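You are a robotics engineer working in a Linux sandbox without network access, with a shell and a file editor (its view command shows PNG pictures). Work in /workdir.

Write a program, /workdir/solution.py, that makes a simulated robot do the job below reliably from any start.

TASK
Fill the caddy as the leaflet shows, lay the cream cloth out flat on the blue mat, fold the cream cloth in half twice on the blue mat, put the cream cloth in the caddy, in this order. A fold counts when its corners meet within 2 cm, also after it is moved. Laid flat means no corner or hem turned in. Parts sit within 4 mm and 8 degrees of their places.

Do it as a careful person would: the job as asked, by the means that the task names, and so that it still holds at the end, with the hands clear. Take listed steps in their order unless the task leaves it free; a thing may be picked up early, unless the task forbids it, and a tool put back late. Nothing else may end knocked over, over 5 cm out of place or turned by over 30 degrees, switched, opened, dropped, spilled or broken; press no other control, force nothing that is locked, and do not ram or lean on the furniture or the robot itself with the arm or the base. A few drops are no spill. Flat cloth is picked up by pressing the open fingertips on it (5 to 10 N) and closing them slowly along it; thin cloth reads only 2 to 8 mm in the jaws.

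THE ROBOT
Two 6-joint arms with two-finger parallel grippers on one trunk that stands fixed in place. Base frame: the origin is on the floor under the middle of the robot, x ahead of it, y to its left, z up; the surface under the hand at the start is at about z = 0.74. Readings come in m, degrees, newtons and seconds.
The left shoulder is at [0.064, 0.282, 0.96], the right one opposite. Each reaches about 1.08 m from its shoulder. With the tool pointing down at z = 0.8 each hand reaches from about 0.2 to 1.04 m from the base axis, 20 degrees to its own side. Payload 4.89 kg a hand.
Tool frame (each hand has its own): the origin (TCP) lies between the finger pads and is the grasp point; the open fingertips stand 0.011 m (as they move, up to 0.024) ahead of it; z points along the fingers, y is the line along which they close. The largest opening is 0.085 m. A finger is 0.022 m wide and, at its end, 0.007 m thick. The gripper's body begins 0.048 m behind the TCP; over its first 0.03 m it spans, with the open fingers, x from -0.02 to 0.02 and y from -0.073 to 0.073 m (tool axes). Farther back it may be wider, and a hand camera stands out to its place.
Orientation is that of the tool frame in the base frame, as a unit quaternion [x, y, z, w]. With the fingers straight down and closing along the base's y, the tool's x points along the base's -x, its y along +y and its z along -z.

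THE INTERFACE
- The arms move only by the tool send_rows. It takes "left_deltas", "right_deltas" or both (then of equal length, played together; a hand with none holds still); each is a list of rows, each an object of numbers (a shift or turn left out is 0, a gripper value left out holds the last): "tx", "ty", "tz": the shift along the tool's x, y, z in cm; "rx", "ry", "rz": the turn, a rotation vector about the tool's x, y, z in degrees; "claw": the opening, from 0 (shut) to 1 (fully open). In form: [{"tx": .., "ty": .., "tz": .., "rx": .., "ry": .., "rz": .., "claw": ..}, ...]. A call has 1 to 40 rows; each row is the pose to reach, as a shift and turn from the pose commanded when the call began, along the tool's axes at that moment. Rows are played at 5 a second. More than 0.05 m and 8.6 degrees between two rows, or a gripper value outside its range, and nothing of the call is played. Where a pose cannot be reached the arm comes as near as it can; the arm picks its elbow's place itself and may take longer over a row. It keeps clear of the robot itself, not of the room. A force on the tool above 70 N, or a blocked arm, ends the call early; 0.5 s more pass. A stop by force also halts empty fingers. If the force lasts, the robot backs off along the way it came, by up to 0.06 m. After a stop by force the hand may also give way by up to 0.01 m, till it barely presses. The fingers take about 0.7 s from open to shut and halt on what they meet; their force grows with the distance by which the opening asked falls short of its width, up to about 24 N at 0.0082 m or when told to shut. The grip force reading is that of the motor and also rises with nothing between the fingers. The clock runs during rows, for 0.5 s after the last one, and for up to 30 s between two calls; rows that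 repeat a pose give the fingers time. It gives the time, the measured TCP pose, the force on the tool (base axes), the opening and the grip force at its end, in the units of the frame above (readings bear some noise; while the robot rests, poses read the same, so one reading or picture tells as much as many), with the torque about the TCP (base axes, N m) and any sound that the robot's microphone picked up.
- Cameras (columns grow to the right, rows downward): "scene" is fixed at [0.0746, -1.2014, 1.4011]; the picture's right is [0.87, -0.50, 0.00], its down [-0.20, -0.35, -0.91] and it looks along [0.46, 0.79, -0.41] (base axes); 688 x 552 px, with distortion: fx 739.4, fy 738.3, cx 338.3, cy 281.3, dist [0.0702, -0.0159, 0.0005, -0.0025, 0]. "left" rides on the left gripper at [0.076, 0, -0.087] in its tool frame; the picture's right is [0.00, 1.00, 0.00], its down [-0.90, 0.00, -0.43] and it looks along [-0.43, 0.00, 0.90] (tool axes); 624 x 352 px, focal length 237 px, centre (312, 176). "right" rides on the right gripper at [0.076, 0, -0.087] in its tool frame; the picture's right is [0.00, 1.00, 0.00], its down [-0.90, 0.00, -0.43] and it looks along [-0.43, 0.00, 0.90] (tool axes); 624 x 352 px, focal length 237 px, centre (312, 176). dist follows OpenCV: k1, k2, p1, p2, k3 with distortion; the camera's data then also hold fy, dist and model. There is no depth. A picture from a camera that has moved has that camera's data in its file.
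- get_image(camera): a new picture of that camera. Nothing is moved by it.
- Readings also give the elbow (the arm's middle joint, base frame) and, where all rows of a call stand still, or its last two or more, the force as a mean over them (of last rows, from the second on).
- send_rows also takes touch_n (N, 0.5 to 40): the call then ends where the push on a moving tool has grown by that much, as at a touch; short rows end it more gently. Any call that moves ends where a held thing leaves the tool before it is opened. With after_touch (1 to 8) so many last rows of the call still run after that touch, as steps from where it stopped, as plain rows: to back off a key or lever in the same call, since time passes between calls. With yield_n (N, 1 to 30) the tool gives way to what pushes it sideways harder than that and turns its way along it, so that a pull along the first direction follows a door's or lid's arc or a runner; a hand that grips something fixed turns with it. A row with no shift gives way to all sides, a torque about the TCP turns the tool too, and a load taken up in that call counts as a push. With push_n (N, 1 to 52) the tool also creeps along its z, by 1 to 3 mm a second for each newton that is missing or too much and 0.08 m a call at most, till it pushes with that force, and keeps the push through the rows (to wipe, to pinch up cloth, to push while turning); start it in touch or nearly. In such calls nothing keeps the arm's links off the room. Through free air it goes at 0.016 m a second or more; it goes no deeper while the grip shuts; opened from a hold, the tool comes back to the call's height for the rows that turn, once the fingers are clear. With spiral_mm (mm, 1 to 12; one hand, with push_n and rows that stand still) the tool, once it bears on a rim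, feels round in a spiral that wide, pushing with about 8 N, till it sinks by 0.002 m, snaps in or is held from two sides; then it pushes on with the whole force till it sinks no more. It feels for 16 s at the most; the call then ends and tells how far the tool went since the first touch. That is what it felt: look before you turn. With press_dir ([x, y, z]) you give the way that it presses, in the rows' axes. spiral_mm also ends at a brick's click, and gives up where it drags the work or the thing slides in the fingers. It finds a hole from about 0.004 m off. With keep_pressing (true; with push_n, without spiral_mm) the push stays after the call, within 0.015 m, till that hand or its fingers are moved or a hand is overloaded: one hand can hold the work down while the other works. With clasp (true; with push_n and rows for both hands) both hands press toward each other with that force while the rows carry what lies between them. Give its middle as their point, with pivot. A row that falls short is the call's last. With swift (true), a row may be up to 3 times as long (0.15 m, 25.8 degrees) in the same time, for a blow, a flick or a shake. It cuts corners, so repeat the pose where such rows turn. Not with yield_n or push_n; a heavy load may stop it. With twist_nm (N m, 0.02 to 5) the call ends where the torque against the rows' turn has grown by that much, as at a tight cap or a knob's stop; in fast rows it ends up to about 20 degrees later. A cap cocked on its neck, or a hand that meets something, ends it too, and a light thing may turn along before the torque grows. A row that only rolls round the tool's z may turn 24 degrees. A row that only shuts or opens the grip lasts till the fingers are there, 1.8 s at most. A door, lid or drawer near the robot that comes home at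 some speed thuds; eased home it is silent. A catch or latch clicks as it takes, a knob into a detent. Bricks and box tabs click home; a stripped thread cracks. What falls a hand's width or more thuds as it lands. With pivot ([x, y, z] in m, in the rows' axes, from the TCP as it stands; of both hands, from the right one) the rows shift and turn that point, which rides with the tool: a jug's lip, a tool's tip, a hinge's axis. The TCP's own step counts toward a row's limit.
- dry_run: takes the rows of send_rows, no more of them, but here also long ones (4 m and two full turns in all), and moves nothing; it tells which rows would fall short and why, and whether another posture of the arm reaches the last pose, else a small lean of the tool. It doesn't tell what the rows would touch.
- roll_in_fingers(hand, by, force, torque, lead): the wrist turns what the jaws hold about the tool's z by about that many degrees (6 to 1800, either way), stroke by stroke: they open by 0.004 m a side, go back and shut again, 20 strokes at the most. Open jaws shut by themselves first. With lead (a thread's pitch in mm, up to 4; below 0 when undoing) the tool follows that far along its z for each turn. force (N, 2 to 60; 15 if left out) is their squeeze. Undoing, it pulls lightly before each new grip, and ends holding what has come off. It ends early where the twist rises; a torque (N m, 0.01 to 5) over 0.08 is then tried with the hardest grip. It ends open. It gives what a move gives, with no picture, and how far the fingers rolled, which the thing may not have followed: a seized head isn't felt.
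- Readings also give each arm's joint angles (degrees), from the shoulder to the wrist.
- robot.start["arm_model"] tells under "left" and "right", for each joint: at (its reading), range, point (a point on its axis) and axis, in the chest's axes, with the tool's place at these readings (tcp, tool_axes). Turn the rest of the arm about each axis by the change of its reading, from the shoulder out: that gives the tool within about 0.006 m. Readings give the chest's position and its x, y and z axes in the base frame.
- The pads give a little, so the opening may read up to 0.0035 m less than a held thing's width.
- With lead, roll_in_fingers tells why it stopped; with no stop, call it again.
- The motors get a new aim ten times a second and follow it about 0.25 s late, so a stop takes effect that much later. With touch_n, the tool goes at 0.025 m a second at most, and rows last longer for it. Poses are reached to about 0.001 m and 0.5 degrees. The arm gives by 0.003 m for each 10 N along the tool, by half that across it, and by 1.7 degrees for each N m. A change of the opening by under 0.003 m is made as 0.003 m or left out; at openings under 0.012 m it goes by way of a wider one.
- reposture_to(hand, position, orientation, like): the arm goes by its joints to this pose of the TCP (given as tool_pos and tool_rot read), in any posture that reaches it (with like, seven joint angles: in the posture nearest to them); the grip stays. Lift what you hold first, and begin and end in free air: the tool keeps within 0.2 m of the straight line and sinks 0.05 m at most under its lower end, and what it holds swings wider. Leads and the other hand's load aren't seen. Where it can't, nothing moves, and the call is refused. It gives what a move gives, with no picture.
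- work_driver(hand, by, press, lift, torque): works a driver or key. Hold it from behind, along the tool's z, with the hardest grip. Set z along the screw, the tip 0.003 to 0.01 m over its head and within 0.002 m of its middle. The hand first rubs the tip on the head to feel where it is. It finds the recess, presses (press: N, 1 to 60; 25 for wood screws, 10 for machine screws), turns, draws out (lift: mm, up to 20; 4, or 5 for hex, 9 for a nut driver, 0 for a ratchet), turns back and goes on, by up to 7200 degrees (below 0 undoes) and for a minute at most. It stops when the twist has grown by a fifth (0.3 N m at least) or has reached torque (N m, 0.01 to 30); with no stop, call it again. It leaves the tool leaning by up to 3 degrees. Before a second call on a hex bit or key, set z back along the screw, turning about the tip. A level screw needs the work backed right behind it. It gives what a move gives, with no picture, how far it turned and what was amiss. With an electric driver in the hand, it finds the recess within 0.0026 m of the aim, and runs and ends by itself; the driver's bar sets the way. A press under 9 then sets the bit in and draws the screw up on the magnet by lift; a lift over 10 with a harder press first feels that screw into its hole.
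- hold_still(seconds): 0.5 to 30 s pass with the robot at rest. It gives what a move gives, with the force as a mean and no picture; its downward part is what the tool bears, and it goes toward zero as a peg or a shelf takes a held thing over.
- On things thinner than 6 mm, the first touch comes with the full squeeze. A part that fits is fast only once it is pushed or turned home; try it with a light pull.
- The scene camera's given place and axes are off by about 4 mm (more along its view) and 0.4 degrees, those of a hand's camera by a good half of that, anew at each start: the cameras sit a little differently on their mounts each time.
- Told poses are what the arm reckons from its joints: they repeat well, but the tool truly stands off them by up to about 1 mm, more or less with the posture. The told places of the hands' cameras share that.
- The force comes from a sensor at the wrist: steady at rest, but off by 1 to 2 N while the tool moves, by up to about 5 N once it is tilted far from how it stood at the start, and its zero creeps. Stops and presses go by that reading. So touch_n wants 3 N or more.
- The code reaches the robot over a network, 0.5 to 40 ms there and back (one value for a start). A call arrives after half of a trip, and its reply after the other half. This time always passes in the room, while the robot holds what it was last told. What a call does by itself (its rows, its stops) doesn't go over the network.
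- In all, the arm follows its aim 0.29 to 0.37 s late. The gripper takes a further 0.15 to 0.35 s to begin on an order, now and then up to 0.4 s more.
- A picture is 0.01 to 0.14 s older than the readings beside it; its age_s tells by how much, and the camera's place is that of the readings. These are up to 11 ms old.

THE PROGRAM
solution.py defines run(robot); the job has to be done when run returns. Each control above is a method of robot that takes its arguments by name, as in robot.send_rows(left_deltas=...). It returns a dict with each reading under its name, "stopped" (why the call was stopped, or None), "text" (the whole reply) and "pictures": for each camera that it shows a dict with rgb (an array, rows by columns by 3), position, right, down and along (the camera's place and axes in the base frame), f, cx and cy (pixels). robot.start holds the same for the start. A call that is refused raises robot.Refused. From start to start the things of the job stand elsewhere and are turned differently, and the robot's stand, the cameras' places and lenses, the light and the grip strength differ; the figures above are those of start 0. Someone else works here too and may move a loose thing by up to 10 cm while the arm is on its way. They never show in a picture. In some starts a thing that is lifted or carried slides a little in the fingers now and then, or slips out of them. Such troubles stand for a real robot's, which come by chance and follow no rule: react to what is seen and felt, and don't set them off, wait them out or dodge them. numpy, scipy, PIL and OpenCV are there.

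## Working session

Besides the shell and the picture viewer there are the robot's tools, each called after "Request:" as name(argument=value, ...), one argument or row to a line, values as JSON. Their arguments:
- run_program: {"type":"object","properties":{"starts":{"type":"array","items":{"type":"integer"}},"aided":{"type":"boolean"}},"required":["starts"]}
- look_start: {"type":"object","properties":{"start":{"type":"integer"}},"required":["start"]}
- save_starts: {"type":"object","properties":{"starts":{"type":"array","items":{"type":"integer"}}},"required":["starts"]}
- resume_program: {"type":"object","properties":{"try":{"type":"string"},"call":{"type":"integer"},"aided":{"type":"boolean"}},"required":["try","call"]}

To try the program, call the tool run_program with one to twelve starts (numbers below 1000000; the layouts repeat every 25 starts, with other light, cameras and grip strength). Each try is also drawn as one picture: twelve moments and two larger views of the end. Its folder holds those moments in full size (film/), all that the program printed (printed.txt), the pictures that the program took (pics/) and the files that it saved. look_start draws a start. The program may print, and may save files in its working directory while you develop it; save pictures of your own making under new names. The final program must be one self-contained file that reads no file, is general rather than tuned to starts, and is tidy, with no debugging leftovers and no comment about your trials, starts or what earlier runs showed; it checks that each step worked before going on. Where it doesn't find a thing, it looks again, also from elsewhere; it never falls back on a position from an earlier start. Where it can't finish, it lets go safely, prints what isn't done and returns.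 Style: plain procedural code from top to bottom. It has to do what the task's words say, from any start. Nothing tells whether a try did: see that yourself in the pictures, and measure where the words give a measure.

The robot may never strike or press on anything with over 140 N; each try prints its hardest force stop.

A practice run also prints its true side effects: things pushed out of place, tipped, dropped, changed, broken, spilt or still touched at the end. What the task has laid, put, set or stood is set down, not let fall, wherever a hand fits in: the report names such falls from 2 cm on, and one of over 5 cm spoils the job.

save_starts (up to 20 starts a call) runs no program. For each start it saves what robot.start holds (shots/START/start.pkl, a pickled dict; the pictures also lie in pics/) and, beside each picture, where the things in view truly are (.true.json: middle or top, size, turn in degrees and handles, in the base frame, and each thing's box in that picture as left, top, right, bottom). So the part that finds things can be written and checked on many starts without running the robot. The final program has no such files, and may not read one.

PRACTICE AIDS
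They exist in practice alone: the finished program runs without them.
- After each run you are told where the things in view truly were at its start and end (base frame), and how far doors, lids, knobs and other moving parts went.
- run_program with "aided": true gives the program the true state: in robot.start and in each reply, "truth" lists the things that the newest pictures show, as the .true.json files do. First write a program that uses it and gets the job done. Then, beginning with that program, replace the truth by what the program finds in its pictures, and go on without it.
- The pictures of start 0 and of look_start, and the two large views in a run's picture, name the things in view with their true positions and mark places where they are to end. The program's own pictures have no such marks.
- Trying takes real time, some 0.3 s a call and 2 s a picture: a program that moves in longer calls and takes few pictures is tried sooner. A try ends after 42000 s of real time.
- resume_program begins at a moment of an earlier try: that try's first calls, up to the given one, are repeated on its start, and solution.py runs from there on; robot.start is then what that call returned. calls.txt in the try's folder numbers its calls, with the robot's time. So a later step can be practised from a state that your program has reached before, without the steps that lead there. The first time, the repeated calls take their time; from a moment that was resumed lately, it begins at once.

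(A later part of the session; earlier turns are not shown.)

```bash
cd /workdir; cat src/10_head.py src/20_vision.py
```

```text
"""Fills the ironing caddy, lays the cloth flat on the mat, folds it twice and puts it in the caddy."""
import re
from collections import namedtuple

import cv2
import numpy as np
from scipy.optimize import least_squares
from scipy.spatial.transform import Rotation as Rot

UP = np.array([0.0, 0.0, 1.0])
TABLE_Z, MAT_Z = 0.740, 0.744
MAT_HALF = np.array([0.18, 0.21])
CLOTH_SIZE = np.array([0.282, 0.340])
LEAFLET_HALF, LEAFLET_SLOPE = 0.21, np.array([0.45, 0.0, 0.893])
FULL_OPEN, PINCH, OVERHANG, SCOOP_LEAN = 0.085, 0.034, 0.014, 42
HANDS = {'left': 1, 'right': -1}

# The caddy, from the middle of its underside.
CADDY_HALF = np.array([0.15, 0.13])
RIM_Z, FLOOR_Z, PEG_Z = 0.035, 0.005, 0.0637
BIN_MIDDLE = np.array([-0.037, 0.0, FLOOR_Z])
BIN_HALF = np.array([0.107, 0.124])
HOLES = [((0.108, 0.094, RIM_Z), 0.022), ((0.108, 0.034, RIM_Z), 0.013), ((0.108, -0.028, RIM_Z), 0.018)]
PEG, PEG_RADIUS = np.array([0.111, -0.0914, 0.0]), 0.0153

# A part is a body of revolution made of convex pieces, each a list of (height, radius) in mm.
# grip: height of the TCP on it; seat: its foot's place in the caddy; mouth: the height at which it enters.
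Part = namedtuple('Part', 'name colours pieces height radius grip seat mouth')
PARTS = BOTTLE, STICK, BRUSH, ROLL, STOPPER = [
    Part('starch bottle', ('blue', 'white'),
         [[(0, 20.7), (84.8, 20.8), (89.8, 19.2), (100, 12)], [(104, 13.3), (124.5, 13.3), (126, 12)]],
         0.126, 0.021, 0.084, (0.108, 0.094, FLOOR_Z), RIM_Z),
    Part('stain stick', ('yellow',), [[(0, 10), (1.8, 11.7), (63, 11.7)], [(63, 12.2), (90.7, 12.2), (92.2, 10.7)]],
         0.092, 0.012, 0.075, (0.108, 0.034, FLOOR_Z), RIM_Z),
    Part('clothes brush', ('brown', 'dark'),
         [[(0, 13), (3.6, 16.5), (32, 16.5), (45, 11.7)], [(45, 11.7), (62, 11.7)],
          [(62, 11.7), (72.6, 17.8), (81.8, 17.8)], [(81.8, 17.2), (105.6, 20.4)]],
         0.106, 0.020, 0.085, (0.108, -0.028, FLOOR_Z), RIM_Z),
    Part('lint roll', ('green',), [[(0, 23), (100, 23)], [(99.5, 16), (99.6, 16)]],
         0.100, 0.023, 0.080, PEG + UP * FLOOR_Z, PEG_Z),
    Part('stopper', ('orange',), [[(0, 14), (14, 14)], [(14, 23.5), (23.5, 23.5), (25, 22)]],
         0.025, 0.0235, 0.036, PEG + UP * (FLOOR_Z + 0.086), FLOOR_Z + 0.100),
]
ROLL_GRIP = 0.0405  # The roll is a soft tube: squeezed harder than to this opening, it no longer fits its peg.

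# Means and spreads of log(red/green), log(blue/green) and log brightness relative to the table's.
COLOURS = {
    'table': ((0.42, -0.10, 0.0), (0.07, 0.07, 0.45)),
    'mat': ((-0.20, 0.18, 0.0), (0.06, 0.06, 0.45)),
    'cloth': ((0.05, -0.17, 0.6), (0.05, 0.05, 0.40)),
    'white': ((0.02, -0.06, 0.7), (0.05, 0.05, 0.40)),
    'dark': ((0.02, -0.05, -0.8), (0.07, 0.09, 0.55)),
    'blue': ((-0.50, 0.40, -0.2), (0.13, 0.10, 0.45)),
    'yellow': ((0.26, -1.35, -0.1), (0.10, 0.38, 0.50)),
    'brown': ((0.47, -0.46, -0.7), (0.10, 0.13, 0.40)),
    'green': ((-0.37, -0.30, -0.1), (0.10, 0.10, 0.60)),
    'orange': ((0.70, -0.80, 0.1), (0.12, 0.20, 0.45)),
}

# What the program has learnt so far: the robot, its last reply, the cameras' corrections, mat and caddy.
S = {}


class Trouble(Exception):
    """A step did not work; the message says how."""


# ---------------------------------------------------------------- geometry

def unit(v):
    v = np.asarray(v, float)
    return v / np.linalg.norm(v)


def at(xy, z):
    return np.array([xy[0], xy[1], z], float)


def turn(axis, degrees):
    return Rot.from_euler(axis, degrees, degrees=True)


def down(yaw=0.0, lean=0.0, roll=0.0):
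    """Fingers down, closing along y; lean points them toward +x, roll toward +y, then yaw turns all that."""
    return turn('z', yaw) * turn('x', roll) * turn('y', 180 - lean)


def ahead(opening):
    """How far the fingertips stand ahead of the TCP."""
    return 0.024 - 0.013 * (opening / FULL_OPEN) ** 2.6


def heading(v):
    return np.degrees(np.arctan2(v[1], v[0]))


def grid(*axes):
    return np.stack(np.meshgrid(*axes, indexing='ij'), -1)


# ---------------------------------------------------------------- pictures

def colour_maps(rgb):
    """For each colour, how likely each pixel is to have it. Table and mat tell the cast and the exposure."""
    logs = np.log(cv2.GaussianBlur(rgb, (0, 0), 0.8) + 4)
    tint = np.dstack([logs[..., 0] - logs[..., 1], logs[..., 2] - logs[..., 1], logs.mean(-1)])
    cast = np.vstack([tint[::3, ::3].reshape(-1, 3) - COLOURS[name][0] for name in ('table', 'mat')])
    cast = cast[np.hypot(cast[:, 0], cast[:, 1]) < 0.13]
    tint -= np.median(cast, 0) if len(cast) > 300 else (0, 0, 4.3)
    like = {name: (1 + (((tint - np.float32(mean)) / np.float32(spread)) ** 2).sum(-1) / 8) ** -5 / np.prod(spread)
            for name, (mean, spread) in COLOURS.items()}
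    total = sum(like.values()) + 0.02
    return {name: (value / total).astype(np.float32) for name, value in like.items()}, tint


def clear_of_fingers(pic, opening):
    """1 where the picture is not hidden by the hand's own fingers, else 0."""
    rows, columns = pic['rgb'].shape[:2]
    tip = np.array([0.011 - 0.076, opening / 2, ahead(opening) + 0.087])
    depth = tip @ (-0.43, 0, 0.90)
    u, v = pic['f'] * tip[1] / depth, pic['cy'] + pic['f'] * (tip @ (-0.90, 0, -0.43)) / depth
    mask = np.ones((rows, columns), np.float32)
    for side in (-1, 1):
        finger = [(u - 6, v - 9), (u + 26, v - 9), (u + 52, v + 26), (u + 112, v + 38), (columns / 2, rows - 12),
                  (columns / 2, rows), (0, rows), (0, rows - 24), (u - 6, rows - 24)]
        cv2.fillPoly(mask, [np.int32([(pic['cx'] + side * a, b) for a, b in finger])], 0)
    return mask


def prepared(raw, opening, mount):
    """A camera's picture with what is derived from it; mount corrects the camera's place and axes."""
    rgb = np.asarray(raw['rgb'], np.float32)
    pic = dict(rgb=rgb, f=raw['f'], cx=raw['cx'] - 0.5, cy=raw['cy'] - 0.5, position=np.array(raw['position']),
               axes=Rot.from_matrix(np.array([raw['right'], raw['down'], raw['along']]).T).as_matrix())
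    pic['smooth'] = cv2.GaussianBlur(rgb, (0, 0), 0.7)
    du, dv = (cv2.Sobel(pic['smooth'], -1, *order) / 8 for order in ((1, 0), (0, 1)))
    edges = np.dstack([(du * du - dv * dv).sum(-1), 2 * (du * dv).sum(-1)])
    pic['edges'] = cv2.GaussianBlur(edges / ((du * du + dv * dv).sum(-1, keepdims=True) + 30), (0, 0), 0.7)
    pic['maps'], pic['tint'] = colour_maps(rgb)
    pic['clear'] = clear_of_fingers(pic, opening)
    return remounted(pic, mount)


def remounted(pic, mount):
    return dict(pic, position=pic['position'] + pic['axes'] @ mount[:3],
                axes=pic['axes'] @ Rot.from_rotvec(mount[3:]).as_matrix())


def project(pic, points):
    d = (points - pic['position']) @ pic['axes']
    return d[..., :2] * (pic['f'] / np.maximum(d[..., 2:], 1e-3)) + (pic['cx'], pic['cy'])


def back_project(pic, uv, z):
    uv = np.asarray(uv, float)
    rays = np.concatenate([uv - (pic['cx'], pic['cy']), np.full_like(uv[..., :1], pic['f'])], -1) @ pic['axes'].T
    return pic['position'] + rays * (z - pic['position'][2]) / np.minimum(rays[..., 2:], -1e-3)


def sample(image, uv):
    """The image's values at an array of pixel places with two leading axes; 0 outside the picture."""
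    return cv2.remap(image, np.clip(uv, -9, 9999).astype(np.float32), None, cv2.INTER_LINEAR)


def edge_scores(pic, segments, shifts):
    """For each shift, the share of the segments that then lie along an edge in the picture."""
    ends = project(pic, segments)
    along = ends[:, 1] - ends[:, 0]
    u, v = (along / np.maximum(np.linalg.norm(along, axis=1, keepdims=True), 1e-6)).T
    edges = sample(pic['edges'] * pic['clear'][..., None], project(pic, segments.mean(1) + shifts[:, None]))
    return (edges[..., 0] * (v * v - u * u) - 2 * edges[..., 1] * u * v).mean(1)


def edge_offsets(pic, uv, normals, reach):
    """How far along its normal the clearest edge lies from each pixel place, and how far to trust it."""
    steps = np.arange(-reach - 1, reach + 1.1, 0.5)
    lines = uv[:, None] + normals[:, None] * steps[:, None]
    colours = sample(pic['smooth'], lines)
    change = np.linalg.norm(colours[:, 2:] - colours[:, :-2], axis=-1)
    best = 1 + np.argmax((change * np.exp(-0.5 * (steps[1:-1] / reach) ** 2))[:, 1:-1], 1)
    before, peak, after = (change[np.arange(len(uv)), best + k] for k in (-1, 0, 1))
    offsets = steps[best + 1] + 0.25 * (before - after) / np.minimum(before - 2 * peak + after, -1e-6)
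    seen = (sample(pic['clear'], lines).min(1) > 0.99) & (peak >= np.maximum(before, after))
    return np.where(seen, offsets, 0), np.clip(peak / 10, 0, 1) * seen


def fit_edges(pics, outline, place, rot, slack, pivot=None, frame=Rot.identity(), mount_slack=(0, 0), reach=5):
    """Moves a model until its outline lies on the pictures' edges.

    outline(pic, place, rot) gives short segments in the model's own axes. slack holds the shifts (m) and
    turns (degrees) to be expected along the frame's axes, mount_slack those of the camera on its mount.
    Gives the place, the rotation, the camera's correction and the share of the outline that fits."""
    scale = np.r_[slack[:3], np.radians(slack[3:]), [mount_slack[0]] * 3, [np.radians(mount_slack[1])] * 3]
    pivot = place if pivot is None else pivot

    def moved(x):
        step = x * scale
        twist = Rot.from_rotvec(frame.apply(step[3:6]))
        return pivot + twist.apply(place - pivot) + frame.apply(step[:3]), twist * rot, step[6:]

    def misses(x):
        p, r, mount = moved(x)
        return np.concatenate([((project(remounted(pic, mount), p + r.apply(points)) - uv) * normals).sum(1)
                               for pic, points, uv, normals in found])

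    x, trust = np.zeros(12), np.zeros(0)
    for width in (reach, (reach + 2) / 2, 2, 2):
        p, r, mount = moved(x)
        found, trusts = [], []
        for pic in pics:
            view = remounted(pic, mount)
            segments = outline(view, p, r)
            ends = project(view, p + segments @ r.as_matrix().T)
            along = ends[:, 1] - ends[:, 0]
            normals = along[:, ::-1] * (1, -1) / np.maximum(np.linalg.norm(along, axis=1, keepdims=True), 1e-6)
            offsets, sure = edge_offsets(view, ends.mean(1), normals, width)
            shown = sample(view['clear'], ends.mean(1)[None])[0] > 0.99
            found.append((pic, segments.mean(1)[shown], (ends.mean(1) + normals * offsets[:, None])[shown],
                          normals[shown]))
            trusts.append(sure[shown])
        trust = np.concatenate(trusts)
        if trust.sum() < 10:
            return place, rot, np.zeros(6), 0.0
        for _ in range(3):
            weights = np.sqrt(trust / (1 + (misses(x) / (0.25 * width)) ** 2))
            x = least_squares(lambda y: np.r_[misses(y) * weights, y], x, method='lm', max_nfev=40).x
    return *moved(x), float(np.mean((np.abs(misses(x)) < 1) & (trust > 0.2)))


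# ---------------------------------------------------------------- finding the mat, the leaflet and the caddy

def segments_of(points):
    return np.stack([points[:-1], points[1:]], 1)


def circle(middle, radius, count=48):
    angles = np.linspace(0, 2 * np.pi, count + 1)
    return np.asarray(middle) + radius * np.stack([np.cos(angles), np.sin(angles), 0 * angles], 1)


def rectangle_sides(half, z, inset):
    """The four sides as (outward normal, points along it)."""
    sides = []
    for k in (0, 1):
        for sign in (-1, 1):
            normal, along = np.eye(3)[k] * sign, np.eye(3)[1 - k]
            run = np.linspace(inset - half[1 - k], half[1 - k] - inset, 40)
            sides.append((normal, normal * half[k] + along * run[:, None] + UP * z))
    return sides


def best_match(pic, evidence, points, wanted, places, yaws):
    """The place and yaw at which the evidence (-1 to 1) under the points best agrees with what is wanted."""
    evidence = cv2.GaussianBlur(evidence * pic['clear'], (0, 0), 1.0)
    scores = np.array([sample(evidence, project(pic, places[:, None] + turn('z', yaw).apply(points))) @ wanted
                       for yaw in yaws]) / np.abs(wanted).sum()
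    k, i = np.unravel_index(np.argmax(scores), scores.shape)
    return places[i], turn('z', yaws[k]), scores[k, i]


def border_points(half, z, gap):
    sides = rectangle_sides(half, z, 0.015)
    inner, outer = (np.vstack([run[::4] + normal * shift for normal, run in sides]) for shift in (-gap, gap))
    return np.vstack([inner, outer]), np.r_[np.ones(len(inner)), -np.ones(len(outer))]


def mat_outline(pic, place, rot):
    return np.vstack([segments_of(run) for _, run in rectangle_sides(MAT_HALF, 0, 0.01)])


def find_mat(pic):
    """The middle of the mat's top, or None."""
    places = grid(np.arange(0.45, 0.95, 0.004), np.arange(-0.35, 0.3, 0.004), [MAT_Z]).reshape(-1, 3)
    place, rot, score = best_match(pic, 2 * pic['maps']['mat'] - 1, *border_points(MAT_HALF, 0, 0.005), places, [0])
    place, _, _, share = fit_edges([pic], mat_outline, place, rot, (0.005, 0.005, 0, 0, 0, 0))
    return place if score > 0.4 and share > 0.4 else None


def table_edge(pic, place, rot):
    return segments_of(np.outer(np.linspace(-0.12, 0.12, 60), (0, 1, 0)))


def find_edge(pic):
    """The x of the table's near edge, or None."""
    run = np.outer(np.linspace(-0.12, 0.12, 20), (0, 1, 0))
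    places = at(S['mat'], TABLE_Z) - np.outer(np.arange(0.185, 0.3, 0.002), (1, 0, 0)) - (0, 0.06, 0)
    place, rot, score = best_match(pic, 2 * pic['maps']['table'] - 1, np.vstack([run + (0.006, 0, 0), run - (0.006, 0, 0)]),
                                   np.repeat([1, -1], len(run)), places, [0])
    place, _, _, share = fit_edges([pic], table_edge, place, rot, (0.01, 0, 0, 0, 0, 0), reach=8)
    return place[0] if score > 0.4 and share > 0.5 else None


def find_leaflet(pic):
    """The middle of the leaflet's lower edge and its rotation, or None."""
    up_the_face = LEAFLET_SLOPE * np.linspace(0.01, 0.15, 8)[:, None]
    lower, sides = np.outer(np.linspace(-0.2, 0.2, 21), (0, 1, 0)), []
    for sign in (-1, 1):
        sides.append([up_the_face + (0, sign * (LEAFLET_HALF + gap), 0) for gap in (-0.006, 0.01)])
    inner = np.vstack([lower + LEAFLET_SLOPE * 0.006] + [side[0] for side in sides])
    outer = np.vstack([lower - (0.008, 0, 0)] + [side[1] for side in sides])
    places = at(S['mat'], TABLE_Z) + grid(np.arange(0.16, 0.36, 0.004), np.arange(-0.35, 0.25, 0.006), [0]).reshape(-1, 3)
    evidence = 1 - 2 * (pic['maps']['table'] + pic['maps']['mat'])
    place, rot, score = best_match(pic, evidence, np.vstack([inner, outer]),
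                                   np.r_[np.ones(len(inner)), -np.ones(len(outer))], places, np.arange(-30, 31, 2))
    return (place, rot) if score > 0.4 else None


def from_leaflet(points):
    """How far the nearest of the points is from the leaflet and its stand; below 0 inside."""
    place, rot = S['leaflet']
    x, y, z = rot.inv().apply(points - place).T
    return np.max([z * LEAFLET_SLOPE[0] - x * LEAFLET_SLOPE[2], np.abs(y) - LEAFLET_HALF, z - 0.265], 0).min()


def caddy_outline(pic, place, rot):
    """The rims of the empty holes, the bare peg, and the walls' edges that stand out against the table."""
    eye = rot.inv().apply(pic['position'] - place)
    lines = [circle(middle, radius) for middle, radius in HOLES[S['filled']:]]
    if S['filled'] <= len(HOLES):
        lines.append(circle(PEG + UP * PEG_Z, 0.011))
        toward = (eye - PEG) * (1, 1, 0)
        if np.linalg.norm(toward) > 0.04:
            spread = np.degrees(np.arccos(PEG_RADIUS / np.linalg.norm(toward)))
            lines += [PEG + turn('z', angle).apply(unit(toward)) * PEG_RADIUS + np.outer(np.linspace(0.025, 0.057, 13), UP)
                      for angle in (-spread, spread)]
    lines += [run - UP * RIM_Z * (normal @ (eye - run[0]) > 0)
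              for normal, run in rectangle_sides(CADDY_HALF + 0.0002, RIM_Z, 0.015)]
    return np.vstack([segments_of(line) for line in lines])


def find_caddy(pic, near, span, yaws):
    """The caddy's place and rotation within span of a point, or None."""
    points, wanted = border_points(CADDY_HALF, RIM_Z, 0.006)
    evidence = 1 - 2 * (pic['maps']['table'] + pic['maps']['mat'])
    place, rot = at(near, TABLE_Z), turn('z', np.mean(yaws))
    for step, reach, turns in ((0.006, span, yaws), (0.002, 0.008, None)):
        steps = np.arange(-reach, reach + 1e-6, step)
        turns = heading(rot.apply((1, 0, 0))) + np.arange(-3, 4) if turns is None else turns
        place, rot, score = best_match(pic, evidence, points, wanted, place + grid(steps, steps, [0]).reshape(-1, 3),
                                       turns)
    place, rot, _, share = fit_edges([pic], caddy_outline, place, rot, (0.005, 0.005, 0, 0, 0, 2), reach=7)
    return (place, rot) if score > 0.2 and share > 0.55 else None
```

```bash
cd /workdir; cat src/30_findparts.py src/35_findcloth.py
```

```text
# ---------------------------------------------------------------- finding the parts

RINGS = {part.name: [np.vstack([circle((0, 0, z / 1000), r / 1000) for z, r in piece]) for piece in part.pieces]
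         for part in PARTS}


def on_mat(points, margin=0.0):
    return (np.abs(np.asarray(points)[..., :2] - S['mat'][:2]) < MAT_HALF + margin).all(-1)


def floor_at(xy):
    """The height of whatever a thing at this place would rest on."""
    place, rot = S['caddy']
    if (np.abs(rot.inv().apply(at(xy, place[2]) - place)[:2]) < CADDY_HALF).all():
        return place[2] + FLOOR_Z
    return MAT_Z if on_mat(xy) else TABLE_Z


def part_hulls(pic, part, place, rot):
    """The outline of each piece: its points on the part and their pixel places."""
    hulls = []
    for ring in RINGS[part.name]:
        uv = project(pic, place + rot.apply(ring)).astype(np.float32)
        order = cv2.convexHull(uv, returnPoints=False)[:, 0]
        hulls.append((ring[order], uv[order]))
    return hulls


def part_outline(part):
    def outline(pic, place, rot):
        hulls = part_hulls(pic, part, place, rot)
        from_above = rot.inv().apply(pic['position'] - place)[2] > part.height
        segments = []
        for points, uv in hulls:
            others = [] if from_above and uv is hulls[-1][1] else [other for _, other in hulls if other is not uv]
            for k in range(len(uv)):
                count = int(min(np.linalg.norm(uv[k] - uv[k - 1]) / 3, 60)) + 1
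                run, pixels = (np.linspace(line[k - 1], line[k], count + 1) for line in (points, uv))
                segments += [segment for segment, (u, v) in zip(segments_of(run), segments_of(pixels).mean(1))
                             if all(cv2.pointPolygonTest(other, (float(u), float(v)), True) < -0.5 for other in others)]
        return np.array(segments)
    return outline


def part_evidence(pic, part):
    """Above 0 where a pixel has the part's colours, below 0 where it shows the table, mat or cloth."""
    maps = dict(pic['maps'])
    rows, columns = pic['clear'].shape
    floor = back_project(pic, grid(np.arange(rows), np.arange(columns))[..., ::-1], MAT_Z)
    beside_mat = ~on_mat(floor, 0.005)
    maps['blue'], maps['mat'] = maps['blue'] + maps['mat'] * beside_mat, maps['mat'] * ~beside_mat
    place, rot = S['caddy']
    maps['white'] = maps['white'] * (np.abs((floor - place) @ rot.as_matrix())[..., :2] > CADDY_HALF + 0.02).any(-1)
    weights = dict(table=-1, mat=-1, cloth=-0.6, white=-0.5)
    weights.update(zip(part.colours, (1, 0.8)))
    return np.pad(sum(weight * maps[name] for name, weight in weights.items()) * pic['clear'], 200)


def best_shift(pic, part, evidence, place, rot, reach):
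    """The shift in pixels at which the part's shape covers the most evidence, that amount, and the shape's area."""
    hulls = [uv for _, uv in part_hulls(pic, part, place, rot)]
    low, high = np.floor(np.vstack(hulls).min(0)).astype(int), np.ceil(np.vstack(hulls).max(0)).astype(int) + 1
    if (low - reach < -200).any() or (high + reach + 200 > evidence.shape[::-1]).any():
        return np.zeros(2), 0.0, 1.0
    shape = np.zeros((high - low)[::-1], np.float32)
    for uv in hulls:
        cv2.fillConvexPoly(shape, np.int32((uv - low) * 16), 1, shift=4)
    (left, top), (right, bottom) = low + 200 - reach, high + 200 + reach
    _, score, _, spot = cv2.minMaxLoc(cv2.matchTemplate(evidence[top:bottom, left:right], shape, cv2.TM_CCORR))
    return np.array(spot) - reach, score, shape.sum()


def resting(part, middle, rot):
    """The place of the part's foot when it rests, turned by rot, with its middle over a point."""
    lowest = min(rot.apply(ring)[:, 2].min() for ring in RINGS[part.name])
    return at(middle[:2] - rot.apply(UP * part.height / 2)[:2], floor_at(middle) - lowest)


def middle_of(part, place, rot):
    return place + rot.apply(UP * part.height / 2)


def find_part(pic, part, near=None, span=0.15, fallen=False):
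    """The place of the part's foot and its rotation, or None. With fallen, it may also lie or stand on its head."""
    evidence = part_evidence(pic, part)
    own = cv2.morphologyEx(np.uint8(pic['maps'][part.colours[0]] * pic['clear'] > 0.5), cv2.MORPH_OPEN, np.ones((3, 3)))
    _, _, stats, centres = cv2.connectedComponentsWithStats(own)
    spots = [back_project(pic, centres[k], TABLE_Z + part.height / 3)
             for k in 1 + np.argsort(-stats[1:, 4]) if stats[k, 4] > 20]
    spots = [p for p in spots if (np.linalg.norm((p - near)[:2]) < span if near is not None else on_table(p))]
    rots = [Rot.identity()]
    if fallen:
        rots += [turn('x', 180)] + [turn('z', yaw) * turn('y', 90) for yaw in range(0, 360, 15)]
    best = None
    for spot in spots[:3]:
        for rot in rots:
            middle = spot
            for reach in (30, 8, 3):
                place = resting(part, middle, rot)
                shift, score, area = best_shift(pic, part, evidence, place, rot, reach)
                middle = middle_of(part, place, rot)
                middle = back_project(pic, project(pic, middle) + shift, middle[2])
            score *= 1.0 if rot is rots[0] else 0.93
            if score / area > 0.3 and from_leaflet(middle[None]) > 0 and (best is None or score > best[0]):
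                best = score, resting(part, middle, rot), rot
    if best is None:
        return None
    _, place, rot = best
    place, rot, _, share = fit_edges([pic], part_outline(part), place, rot, (0.003, 0.003, 0.0003, 0.3, 0.3, 8),
                                     pivot=middle_of(part, place, rot), reach=3)
    log('   fit', part.name, best[0], share, rot.apply(UP))  # DEV
    return (place, rot) if share > 0.3 else None


def on_table(p):
    return -0.24 < p[0] - S['mat'][0] < 0.47 and -0.8 < p[1] - S['mat'][1] < 0.72


def find_held(pic, part, tool, place, rot):
    """Where a held part really is, given the tool's pose and where the part should be; None if it isn't seen.

    Between the pads it can have slid along the tool's x and z, and tipped about its y."""
    tcp, axes = tool
    pic = dict(pic, clear=np.ones_like(pic['clear']))
    in_shade = project(pic, tcp + axes.apply((-0.5 * part.radius, 0, -0.028)))[1]
    pic['clear'][int(in_shade if part.height - part.grip > 0.028 else -28):] = 0
    outline = part_outline(part)
    kept = fit_edges([pic], outline, place, rot, (0.0005, 0.0005, 0.0002, 0.3, 0.2, 0), pivot=tcp, frame=axes, reach=2)
    segments = outline(pic, *kept[:2])
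    foot = kept[0] + segments[segments[..., 2].max(1) < 0.004] @ kept[1].as_matrix().T
    log('   foot', edge_scores(pic, foot, np.zeros((1, 3)))[0] if len(foot) else 0, kept[3])
    if kept[3] > 0.2 and (len(foot) < 5 or edge_scores(pic, foot, np.zeros((1, 3)))[0] > 0.3):
        return kept[:2]
    segments = place + outline(pic, place, rot) @ rot.as_matrix().T
    shifts = grid(np.arange(-0.008, 0.0081, 0.001), [0], np.arange(-0.006, 0.03, 0.001)).reshape(-1, 3)
    best = (-np.inf,)
    for tip in np.arange(-24, 25, 1.5):
        twist = Rot.from_rotvec(axes.apply((0, tip, 0)), degrees=True)
        scores = edge_scores(pic, tcp + (segments - tcp) @ twist.as_matrix().T, axes.apply(shifts))
        scores -= 0.06 * np.tanh(np.abs(shifts) @ (200, 0, 60) + abs(tip) / 10)
        k = np.argmax(scores)
        if scores[k] > best[0]:
            best = scores[k], tcp + twist.apply(place - tcp) + axes.apply(shifts[k]), twist * rot
    place, rot, _, share = fit_edges([pic], outline, *best[1:], (0.001, 0.0005, 0.001, 0.7, 1, 0),
                                     pivot=tcp, frame=axes, reach=3)
    log('   SLID in hand', best[0], share)
    return (place, rot) if share > 0.3 else None


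def without(pic, part, place, rot):
    """The picture with a part's shape counted as hidden."""
    clear = pic['clear'].copy()
    for _, uv in part_hulls(pic, part, place, rot):
        cv2.fillConvexPoly(clear, np.int32(uv), 0)
        cv2.polylines(clear, [np.int32(uv)], True, 0, 7)
    return dict(pic, clear=clear)


def seat_of(part):
    place, rot = S['caddy']
    return place + rot.apply(part.seat)


def is_seated(pic, part):
    shift, score, area = best_shift(pic, part, part_evidence(pic, part), seat_of(part), Rot.identity(), 0)
    log('seated?', part.name, score / area)
    return score / area > 0.15


# ---------------------------------------------------------------- finding the cloth

def cloth_outline(*pics):
    """The outline of the cloth on the table and the mat, as points a millimetre apart; None if it isn't seen.

    Each place is judged from the nearest camera that sees it."""
    points = at((S['edge'], S['mat'][1]), MAT_Z) + grid(np.arange(0.005, 0.5, 0.001), np.arange(-0.23, 0.62, 0.001), [0.001])[:, :, 0]
    covers, distances = [], []
    for pic in pics:
        uv = project(pic, points)
        maps = {name: sample(values * pic['clear'], uv) for name, values in pic['maps'].items()}
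        stripes = maps['table'] + maps['orange'] + maps['brown'] + 0.5 * maps['white']
        covers.append(maps['cloth'] + stripes * on_mat(points, -0.003))
        distances.append(np.linalg.norm(points - pic['position'], axis=-1) + (sample(pic['clear'], uv) < 0.99))
    cover = np.choose(np.argmin(distances, 0), covers)
    mask = cv2.morphologyEx(np.uint8(cover > 0.5), cv2.MORPH_OPEN, np.ones((3, 3)))
    mask = cv2.morphologyEx(mask, cv2.MORPH_CLOSE, cv2.getStructuringElement(cv2.MORPH_ELLIPSE, (25, 25)))
    contours, _ = cv2.findContours(mask, cv2.RETR_EXTERNAL, cv2.CHAIN_APPROX_NONE)
    contour = max(contours, key=cv2.contourArea, default=None)
    if contour is None or cv2.contourArea(contour) < 5000:
        return None
    return points[contour[:, 0, 1], contour[:, 0, 0], :2]


def area_of(outline):
    return cv2.contourArea(np.float32(outline))


def corners_of(outline):
    """The near right, far right, far left and near left corner of an outline."""
    slant = (cv2.minAreaRect(np.float32(outline))[2] + 45) % 90 - 45
    diagonals = turn('z', slant).apply([(-1, -1, 0), (1, -1, 0), (1, 1, 0), (-1, 1, 0)])[:, :2]
    return np.array([outline[reach > reach.max() - 0.0008].mean(0) for reach in diagonals @ outline.T])


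def edge_at(outline, point, direction):
    """The outermost place at which a line from a point in some direction meets the outline."""
    along, across = (outline - point) @ direction, (outline - point) @ (-direction[1], direction[0])
    return point + direction * along[np.abs(across) < max(0.003, np.abs(across).min() + 0.001)].max()


def overhang_in(pic, y):
    """How far the cloth, which is brighter than table and floor, reaches beyond the table's edge at some y."""
    reaches = np.arange(-0.085, 0.045, 0.001)
    points = grid(S['edge'] - reaches, y + np.arange(-0.006, 0.007, 0.002), [TABLE_Z])[:, :, 0]
    brightness = sample(np.float32(pic['tint'][..., 2]), project(pic, points)).mean(1)
    return reaches[np.argmax(brightness < np.median(brightness[:25]) - 0.3)]
```

```bash
cd /workdir; cat src/40_motion.py src/50_parts.py
```

```text
# ---------------------------------------------------------------- moving

def reading(hand, name):
    return np.array(S['now'][f'{hand}_{name}'], float)


def pose(hand):
    return reading(hand, 'tool_pos'), Rot.from_quat(reading(hand, 'tool_rot'))


def width(hand):
    return float(reading(hand, 'gripper_width'))


def play(paths, **options):
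    """Plays rows of (place, rotation, opening) for one or both hands. Tells whether it ended on a touch."""
    first, count = 0, max(len(path) for path in paths.values())
    while first < count:
        for hand, path in paths.items():
            tcp, axes = pose(hand)
            options[hand + '_deltas'] = rows = []
            for k in range(first, min(first + 40, count)):
                place, rot, opening = path[min(k, len(path) - 1)]
                place = within_reach(hand, place, rot, 0)
                numbers = *axes.inv().apply(place - tcp) * 100, *(axes.inv() * rot).as_rotvec(degrees=True)
                rows.append(dict(zip(('tx', 'ty', 'tz', 'rx', 'ry', 'rz'), map(float, numbers))))
                if opening is not None:
                    rows[-1]['claw'] = float(np.clip(opening / FULL_OPEN, 0, 1))
        try:
            S['now'] = S['robot'].send_rows(**options)
        except S['robot'].Refused as refusal:
            raise Trouble(f'a move was refused: {refusal}')
        stopped = S['now']['stopped']
        if stopped and 'as much as was asked' in stopped:
            return True
        if stopped and 'left the tool' in stopped and 'held' not in S:  # Cloth that settles in the fingers does this too.
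            log('  SETTLED', stopped, [(width(h), reading(h, 'finger_force')) for h in paths])
            first += max(int(re.search(r'row (\d+)|$', stopped).group(1) or 40) - 2, 1)
        elif stopped:
            raise Trouble(stopped)
        else:
            first += 40
    return False


def move(goals, step=0.045, **options):
    """Takes one or both hands along straight lines through lists of (place, rotation, opening).

    None keeps a value. Tells whether the move ended on a touch."""
    paths = {hand: [(*pose(hand), None)] for hand in goals}
    for k in range(max(len(way) for way in goals.values())):
        legs = {}
        for hand, way in goals.items():
            (start, before, _), (place, rot, opening) = paths[hand][-1], way[min(k, len(way) - 1)]
            turns = [(down().inv() * r).as_rotvec(degrees=True) for r in (before, before if rot is None else rot)]
            legs[hand] = np.array([start, start if place is None else place]), np.array(turns), opening
        count = 1 + int(max(max(np.linalg.norm(places[1] - places[0]) / step, np.linalg.norm(turns[1] - turns[0]) / 8)
                            for places, turns, _ in legs.values()))
        for hand, (places, turns, opening) in legs.items():
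            paths[hand] += [(place, down() * Rot.from_rotvec(twist, degrees=True), opening) for place, twist
                            in zip(np.linspace(*places, count + 1)[1:], np.linspace(*turns, count + 1)[1:])]
    if play({hand: path[1:] for hand, path in paths.items()}, **options):
        return True
    for hand, path in paths.items():
        miss = (pose(hand)[0] - path[-1][0])[:2 if 'push_n' in options else 3]
        if np.linalg.norm(miss) > 0.012:
            log('short', hand, miss, ' '.join(l for l in S['now']['text'].splitlines() if not l.startswith(('left_','right_','chest','time')) or 'joint' in l)[:700])
            raise Trouble(f'the {hand} hand fell short of its goal')
    return False


def stay(hand, opening, rows=3):
    return [(*pose(hand), opening)] * rows


def way_to(hand, place, rot, opening, height=0.94):
    """Waypoints that lead up, across in front of the leaflet, and down to a pose."""
    start = pose(hand)[0]
    if np.linalg.norm((place - start)[:2]) < 0.02 and (pose(hand)[1].inv() * rot).magnitude() < 0.1:
        return [(place, rot, opening)]
    first, last = (at(p, max(p[2], height)) for p in (start, place))
    front = S['mat'][0] + 0.16 if 'mat' in S else np.inf
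    before, after = (np.minimum(p, (front, np.inf, np.inf)) for p in (first, last))
    return [(first, None, None), (before, None, opening), (after, rot, opening), (last, rot, opening),
            (place, rot, opening)]


def send(hand, place, rot, opening=FULL_OPEN):
    """Takes a hand to a pose and the other one out of its way."""
    other = 'left' if hand == 'right' else 'right'
    goals = {hand: way_to(hand, place, rot, opening)}
    side = HANDS[other]
    if side * (pose(other)[0][1] - place[1]) < 0.33 or pose(other)[0][2] < 0.92:
        y = side * max(side * pose(other)[0][1], side * place[1] + 0.36)
        goals[other] = way_to(other, np.array([0.56, np.clip(y, -0.62, 0.52), 0.98]), down(), FULL_OPEN)
    move(goals)


def look(hand):
    reply = S['robot'].get_image(camera=hand)
    dump(hand, reply)  # DEV
    return prepared(reply['pictures'][hand], width(hand), S['mount'][hand])


def look_from(hand, place, rot):
    send(hand, within_reach(hand, place, rot), rot)
    return look(hand)


def reach_left(hand, place, rot):
    """By how much the arm could stretch further at this pose; below 0 where it is out of reach."""
    side, fingers = HANDS[hand], rot.apply(UP)
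    wrist = place - 0.242 * fingers - (0.06, 0.42 * side, 0.96)
    bearing = np.arctan2(wrist[1], wrist[0]) + side * np.arcsin(0.133 / max(np.hypot(*wrist[:2]), 0.14))
    across = np.array([-np.sin(bearing), np.cos(bearing), 0])
    return 0.817 - np.linalg.norm(wrist - across * (wrist @ across) - 0.1 * unit(np.cross(fingers, across)))


def within_reach(hand, place, rot, spare=0.008):
    """The place, drawn in toward the arm as far as it has to be."""
    for _ in range(10):
        lack = spare - reach_left(hand, place, rot)
        if lack <= 0:
            break
        place = place - (lack + 0.0005) * unit(at(place[:2] - (0.06, 0.42 * HANDS[hand]), 0))
    return place


def hand_points(opening):
    """Points on the outside of the fingers, the gripper's body and the camera, in the tool's axes."""
    half = opening / 2
    flank = [(half, ahead(opening)), (half + 0.008, ahead(opening)), (half + 0.016, -0.015), (half + 0.03, -0.035),
             (0.073, -0.05), (0.06, -0.09)]
    return np.array([(x, side * y, z) for side in (-1, 1) for x in (-0.011, 0.011) for y, z in flank]
                    + [(x, 0, z) for x in (-0.04, 0.04) for z in (-0.08, -0.14, -0.2)]
                    + [(x, y, z) for x, z in ((0.06, -0.08), (0.095, -0.075)) for y in (-0.025, 0, 0.025)])


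def clearance(points, skip=None):
    """How far the nearest of the points is from the leaflet, the caddy, a heap of cloth and the parts but skip."""
    points = points.reshape(-1, 3)
    place, rot = S['caddy']
    local = rot.inv().apply(points - place)
    outside = (np.abs(local[:, :2]) - CADDY_HALF).max(1)
    inside = (BIN_HALF - np.abs(local - BIN_MIDDLE)[:, :2]).min(1)
    gaps = [from_leaflet(points), np.max([outside, inside, local[:, 2] - RIM_Z], 0).min()]
    if S['filled'] < len(PARTS) and area_of(S['cloth']) < 0.7 * CLOTH_SIZE.prod():
        low, high = at(S['cloth'].min(0), 0), at(S['cloth'].max(0), TABLE_Z + 0.05)
        gaps.append(np.maximum(low - points, points - high).max(1).min())
    for part in PARTS:
        if part is not skip and part.name in S['parts']:
            place, rot = S['parts'][part.name]
            x, y, z = rot.inv().apply(points - place).T
            gaps.append(np.max([np.hypot(x, y) - part.radius, z - part.height, -z], 0).min())
    return min(gaps)


# ---------------------------------------------------------------- the survey

def first_found(what, find, hand, views):
    """Looks from one view after the other till find sees the thing."""
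    for place, rot in views:
        found = find(look_from(hand, np.array(place), rot))
        if found is not None:
            return found
    raise Trouble(f'the {what} was not found')


def locate_caddy():
    x, y = S['mat'][:2] + (0, -0.35)
    S['caddy'] = first_found('caddy', lambda pic: find_caddy(pic, (x, y), 0.17, np.arange(-30, 31, 3)), 'right',
                             [((x + 0.04, y + dy, 1.04), down(0, lean)) for dy, lean in ((0, -20), (0.1, -20), (-0.05, -5))])


def calibrate(hand, outline, place, rot, slack, views):
    """Finds how a camera sits on its mount from views of a known thing. Gives that thing's pose, or None."""
    views = [(within_reach(hand, place + rot.apply(shift), axes), axes, FULL_OPEN) for shift, axes in views]
    send(hand, *views[0])
    pics = []
    for view in views:
        move({hand: [view] * 2})
        pics.append(look(hand))
    place, rot, mount, share = fit_edges(pics, outline, place, rot, slack, mount_slack=(0.003, 0.3), reach=9)
    log('calibrated', hand, mount[:3] * 1000, np.degrees(mount[3:]), share, place)
    if share > 0.6:
        S['mount'][hand] = mount
        return place, rot


def locate_mat():
    S['mat'] = first_found('mat', find_mat, 'right', [((x, y, 1.06), down(0, -20))
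                                                      for x, y in ((0.72, -0.15), (0.65, -0.25), (0.78, -0.05))])


def locate_edge():
    x, y = S['mat'][:2]
    S['edge'] = first_found("table's edge", find_edge, 'right',
                            [((x - 0.1, y + dy, z), down(0, -20)) for dy, z in ((-0.06, 0.92), (-0.12, 0.98), (0, 1.02))])
    log('edge', S['edge'] - x)


def locate_cloth():
    x, y = S['mat'][:2]
    S['cloth'] = first_found('cloth', cloth_outline, 'left',
                             [((x + dx, y + dy, 1.02), down(0, -20)) for dx, dy in ((-0.02, 0.33), (0, 0.1), (0.1, 0.4))])


def note_parts(pic, parts, fallen=False):
    for part in parts:
        found = find_part(pic, part, fallen=fallen) if part.name not in S['parts'] else None
        if found is not None:
            S['parts'][part.name] = found
            log('  saw', part.name, found[0], found[1].apply(UP))


def table_views():
    """Views that between them show the whole table from several sides."""
    views = [('left', 0.06, 0.36, 0, 0), ('left', 0.10, 0.27, 0, 15), ('left', 0.08, 0.44, -20, 15),
             ('left', 0.02, 0.42, 0, -20), ('right', 0.04, 0, 0, -10), ('right', 0.04, -0.35, 0, -10),
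             ('left', 0.12, 0.25, 45, 10), ('left', 0.12, 0.48, -45, 10), ('right', 0.06, -0.5, 0, 15),
             ('right', 0.06, 0, 0, 20)]
    return [(hand, at(S['mat'][:2] + (x, y), 1.04), down(yaw, lean)) for hand, x, y, yaw, lean in views]


def survey():
    """Finds the mat, the caddy, the leaflet and the parts."""
    move({hand: [(at(pose(hand)[0], 1.06), None, FULL_OPEN), (np.array([0.65, 0.27 * side, 1.06]), down(), FULL_OPEN)]
          for hand, side in HANDS.items()})
    locate_mat()
    for _ in range(3):
        locate_caddy()
        caddy = calibrate('right', caddy_outline, *S['caddy'], (0.005, 0.005, 0, 0, 0, 2),
                          [((0.06, 0, 0.22), down(0, -15)), ((0.11, -0.02, 0.15), down(-60)), ((0.13, 0, 0.14), down()),
                           ((0.11, 0.03, 0.15), down(90)), ((0.11, 0.02, 0.15), down(135))])
        if caddy:
            S['caddy'] = caddy
            break
    else:
        raise Trouble('the camera could not be set true on the caddy')
    locate_mat()
    locate_edge()
    x, y = S['mat'][:2]
    S['leaflet'] = first_found('leaflet', find_leaflet, 'right',
                               [((x + 0.03, y + dy, 1.02), down(0, 15)) for dy in (-0.05, 0.08, -0.15)])
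    log('mat', S['mat'], 'leaflet', S['leaflet'][0], heading(S['leaflet'][1].apply((1, 0, 0))))
    calibrate('left', mat_outline, S['mat'], Rot.identity(), (0.0007, 0.0007, 0, 0, 0, 0),
              [((0, 0.05, 0.24), down(0, -20)), ((0, 0.02, 0.19), down(-90, -10)), ((0, 0.02, 0.19), down(-45, 5))])
    locate_cloth()
    for hand, place, rot in table_views()[:4]:
        if len(S['parts']) < len(PARTS):
            note_parts(look_from(hand, place, rot), PARTS)


# ---------------------------------------------------------------- filling the caddy

def search(part):
    """Looks for a part from view after view, whether it stands or lies."""
    views = table_views()
    views.sort(key=lambda view: np.linalg.norm(view[1][:2] - S['lost_at'][:2]) if 'lost_at' in S else 0)
    for hand, place, rot in views:
        note_parts(look_from(hand, place, rot), [part], fallen=True)
        if part.name in S['parts']:
            return True
    return False


def gap_for(part):
    return 2 * part.radius + 0.024


def plan_grip(part, place, rot):
    """The hand and the pose with which to take a part: within reach, clear of the rest, as upright as can be."""
    axis = rot.apply(UP)
    points = hand_points(gap_for(part))
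    if axis[2] > 0.7:
        grips = [(place + axis * part.grip, down(yaw, lean), abs(lean) * 2e-4 + abs(yaw - 45) * 1e-5)
                 for yaw in range(-120, 121, 15) for lean in (0, 15, 30, 40, -15, -30)]
    else:
        raise Trouble(f'the {part.name} does not stand')
    plans = []
    for hand in HANDS:
        for tcp, axes, cost in grips:
            reach = min(reach_left(hand, tcp + UP * rise, axes) for rise in (0, 0.145))
            room = clearance(tcp + axes.apply(points) + UP * np.array([0, 0.05, 0.1])[:, None, None], part)
            direct = hand == 'right' and axes.apply(UP)[2] < -0.999 and tcp[1] < S['mat'][1] + MAT_HALF[1]
            if reach > 0 and (direct or hand == 'left' or tcp[1] < S['mat'][1]):
                plans.append((2 * min(reach, 0.015) + min(room, 0.02) - cost + 0.01 * direct, room, hand, tcp, axes, direct))
    if not plans:
        raise Trouble(f'the {part.name} is out of reach')
    best = max(plans, key=lambda plan: plan[0])
    log('  grip', best[2], best[3], 'z', best[4].apply(UP), 'yaw', heading(-best[4].apply((1, 0, 0))), 'room', best[1])
    return best[2:]


def pick_up(part):
    """Takes hold of a part after a close look at it. Gives the hand, and whether it can go straight to the caddy."""
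    for _ in range(5):
        place, rot = S['parts'].pop(part.name)
        S['lost_at'] = place
        hand, tcp, axes, direct = plan_grip(part, place, rot)
        top = max(p[2] for p in (place, place + rot.apply(UP * part.height))) + 0.05
        send(hand, at(tcp, max(top, tcp[2] + 0.06)), axes, gap_for(part))
        found = find_part(look(hand), part, near=place, fallen=True)
        if found is None:
            raise Trouble(f'the {part.name} is no longer there')
        shift = middle_of(part, *found) - middle_of(part, place, rot)
        log('  close', found[0], 'shift', shift, 'axis', found[1].apply(UP), truth_of(part, *found))
        if np.linalg.norm(shift) < 0.012 and found[1].apply(UP) @ rot.apply(UP) > 0.98:
            break
        S['parts'][part.name] = found
    else:
        raise Trouble(f'the {part.name} is seen at a new place each time')
    tcp = tcp + shift
    move({hand: [(at(tcp, pose(hand)[0][2] - 0.02), axes, None)]})
    if move({hand: [(tcp, axes, None)]}, step=0.02, touch_n=8):
        raise Trouble(f'the fingers met something on the way to the {part.name}')
    play({hand: stay(hand, ROLL_GRIP * (part is ROLL), 4)})
    log('  width', width(hand), reading(hand, 'finger_force'))
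    if not holds_part(hand) or width(hand) > 2 * part.radius + 0.004:
        raise Trouble(f'the {part.name} is not in the fingers')
    place, rot = found
    place = place - axes.apply((0, 1, 0)) * axes.inv().apply(middle_of(part, place, rot) - pose(hand)[0])[1]
    hold(hand, part, place, rot)
    return hand, direct


def holds_part(hand):
    return width(hand) > 0.012 and reading(hand, 'finger_force') > 1.5


def hold(hand, part, place, rot):
    """Notes how the part sits in the hand."""
    tcp, axes = pose(hand)
    S['held'] = hand, part, axes.inv().apply(place - tcp), axes.inv() * rot


def held_pose():
    hand, _, place, rot = S['held']
    tcp, axes = pose(hand)
    return tcp + axes.apply(place), axes * rot


def look_at_held():
    """Corrects how the part sits in the hand from a new picture; gives that picture with the part blanked."""
    hand, part = S['held'][:2]
    pic = look(hand)
    found = find_held(pic, part, pose(hand), *held_pose())
    if not holds_part(hand):
        raise Trouble(f'the {part.name} is no longer in the fingers')
    if found is None: log('  NOT SEEN in hand')  # DEV
    found = found or held_pose()
    log('  held', (found[0] - held_pose()[0]) * 1000, found[1].apply(UP), truth_of(part, *found))
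    hold(hand, part, *found)
    return without(pic, part, *found)


def upright_at(foot, yaw=None):
    """The waypoint at which the held part stands upright with its foot at a place."""
    hand, _, place, rot = S['held']
    axes = Rot.align_vectors([UP], [held_pose()[1].apply(UP)])[0] * pose(hand)[1]
    if yaw is not None:
        axes = turn('z', yaw + 90 - heading(axes.apply((0, 1, 0)))) * axes
    return foot - axes.apply(place), axes, None


def carry(foot, yaw):
    """Carries the held part, upright, to just over a place; it goes only as high as it has to."""
    hand, part = S['held'][:2]
    start, front = held_pose()[0], S['mat'][0] + 0.16
    for rise in np.arange(0.02, 0.15, 0.025):
        z = max(start[2] + rise, foot[2])
        feet = [at(start, z), at((min(start[0], front), start[1]), z), at(foot, z)]
        way = [upright_at(feet[0]), upright_at(feet[1]), upright_at(feet[2], yaw), upright_at(foot, yaw)]
        points = [np.linspace(a + circle((0, 0, 0), part.radius, 8), b + circle((0, 0, 0), part.radius, 8), 30)
                  for a, b in zip(feet, feet[1:])]
        points += [np.linspace(*[tcp + axes.apply(hand_points(2 * part.radius)) for tcp, axes, _ in leg], 30)
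                   for leg in zip(way, way[1:3])]
        if min(clearance(p[2:], part) for p in points) > 0.012:
            break
    log('  carry', rise)
    move({hand: way}, step=0.03)


def let_go(rise=0.0):
    hand, part = S['held'][:2]
    S['parts'][part.name] = held_pose()
    del S['held']
    tcp, axes = pose(hand)
    move({hand: stay(hand, gap_for(part)) + [(at(tcp, max(tcp[2] + 0.06, 0.9)), axes, None)]}, step=0.025)


def stand_on_mat():
    """Stands the held part on the middle of the mat, where both hands reach it."""
    hand, part = S['held'][:2]
    foot = S['mat'] + (0, 0.02, 0)
    now = heading(pose(hand)[1].apply((0, 1, 0))) - 90
    yaws = sorted(range(-120, 121, 15), key=lambda yaw: abs((yaw - now + 180) % 360 - 180))
    yaw = max(yaws, key=lambda yaw: min(reach_left(hand, *upright_at(foot + UP * 0.1, yaw)[:2]), 0.01))
    other = 'left' if hand == 'right' else 'right'
    move({other: way_to(other, at((0.6, foot[1] + 0.38 * HANDS[other]), 0.98), down(), FULL_OPEN)})
    carry(foot + UP * 0.02, yaw)
    look_at_held()
    move({hand: [upright_at(foot + UP * 0.008)]})
    if not move({hand: [upright_at(foot - UP * 0.015)]}, step=0.003, touch_n=3):
        raise Trouble(f'the {part.name} did not meet the mat')
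    log('  set', held_pose()[0] - foot)
    let_go()
    S['parts'][part.name] = at(S['parts'][part.name][0], MAT_Z), Rot.identity()


def aim_at_seat(part):
    """Looks at the held part and at its seat; gives the place of the seat, or None if the caddy has been moved."""
    pic = look_at_held()
    for seated in PARTS[:min(S['filled'], 3)]:
        pic = without(pic, seated, seat_of(seated), Rot.identity())
    place, rot, _, share = fit_edges([pic], caddy_outline, *S['caddy'], (0.002, 0.002, 0, 0, 0, 0.5), reach=7)
    log('  caddy', (place - S['caddy'][0]) * 1000, share, truth_of(None, place, rot))
    if share < 0.55:
        return None
    S['caddy'] = place, rot
    if part is STOPPER:
        place, rot, _, share = fit_edges([pic], part_outline(ROLL), seat_of(ROLL), Rot.identity(),
                                         (0.003, 0.003, 0, 0, 0, 0), reach=9)
        log('  roll', (place - seat_of(ROLL)) * 1000, share, truth_of(ROLL, place, rot))
        return at(place, seat_of(part)[2]) if share > 0.4 else None
    return seat_of(part)


def push_home(seat):
    """Pushes on the held part, giving way sideways, for as long as it sinks toward its seat."""
    for _ in range(8):
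        before = pose('right')[0][2]
        play({'right': stay('right', None, 6)}, push_n=10, yield_n=1.5)
        log('  push', held_pose()[0] - seat, reading('right', 'contact_force'), reading('right', 'torque'))
        if before - pose('right')[0][2] < 0.001 or held_pose()[0][2] < seat[2]:
            break
    move({'right': [(pose('right')[0] + UP * 0.0003 * reading('right', 'contact_force')[2], None, None)]})


def insert():
    """Puts the part in the right hand into its seat, aiming from over the caddy's plain floor."""
    part = S['held'][1]
    mouth = TABLE_Z + part.mouth
    beside = S['caddy'][1].apply((-0.075, -0.2 * part.seat[1], 0))
    carry(at(seat_of(part) + beside, mouth + 0.015), 90)
    for miss in [np.zeros(3)] * 2 + list(circle((0, 0, 0), 0.001, 4)[:4]):
        move({'right': [upright_at(at(seat_of(part) + beside, mouth + 0.015))]}, step=0.02)
        seat = aim_at_seat(part)
        if seat is None:
            stand_on_mat()
            locate_caddy()
            raise Trouble('the caddy has been moved')
        move({'right': [upright_at(at(seat + miss, mouth + rise)) for rise in (0.015, 0.008)]}, step=0.02)
        touched = move({'right': [upright_at(seat + miss - UP * 0.012)]}, step=0.004, touch_n=6)
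        above = held_pose()[0][2] - seat[2]
        log('  down', touched, above, reading('right', 'contact_force'), reading('right', 'torque'))
        if touched and above > 0.003:
            push_home(seat)
        if touched and held_pose()[0][2] - seat[2] < 0.003:
            let_go()
            return
        move({'right': [(pose('right')[0] + UP * (mouth + 0.012 - held_pose()[0][2]), None, None)]}, step=0.01)
    stand_on_mat()
    raise Trouble(f'the {part.name} does not go in')


def free_hands():
    """Sets down what is held where it is, opens the hands and lifts them apart."""
    if 'held' in S:
        hand = S['held'][0]
        S['lost_at'] = pose(hand)[0]
        if holds_part(hand):
            move({hand: [(at(pose(hand)[0], TABLE_Z + 0.02), None, None)]}, step=0.004, touch_n=4)
        del S['held']
    low = {hand: (pose(hand)[0], min(width(hand) + 0.024, FULL_OPEN)) for hand in HANDS if pose(hand)[0][2] < 0.92}
    if low:
        apart = 0.08 * (len(low) - 1)
        move({hand: stay(hand, opening) + [(at(tcp + (0, share * apart * HANDS[hand], 0), z), None, opening)
                                           for share, z in ((0.1, tcp[2] + 0.02), (1, 0.93))]
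              for hand, (tcp, opening) in low.items()}, step=0.025)


def put_in_caddy(part):
    for _ in range(12):
        try:
            if part.name not in S['parts'] and not search(part):
                raise Trouble(f'the {part.name} was not found')
            hand, direct = pick_up(part)
            if not direct:
                stand_on_mat()
                continue
            insert()
            move({'right': [(pose('right')[0] + (0, -0.02, 0.02), None, FULL_OPEN)]})
            if is_seated(look('right'), part):
                S['parts'][part.name] = seat_of(part), Rot.identity()
                log('  in', truth_of(part, seat_of(part), Rot.identity()))
                return
            del S['parts'][part.name]
        except Trouble as trouble:
            log('TROUBLE', trouble, [pose(h)[0] for h in HANDS])
            free_hands()
            S['robot'].get_image(camera='scene')  # DEV
            if any(t in str(trouble) for t in ('not found', 'not stand', 'not go in', 'caddy has')): raise  # DEV
    raise Trouble(f'the {part.name} could not be put in')


def fill_caddy():
    for part in PARTS:
        log('PART', part.name)
        put_in_caddy(part)
        S['filled'] += 1
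```

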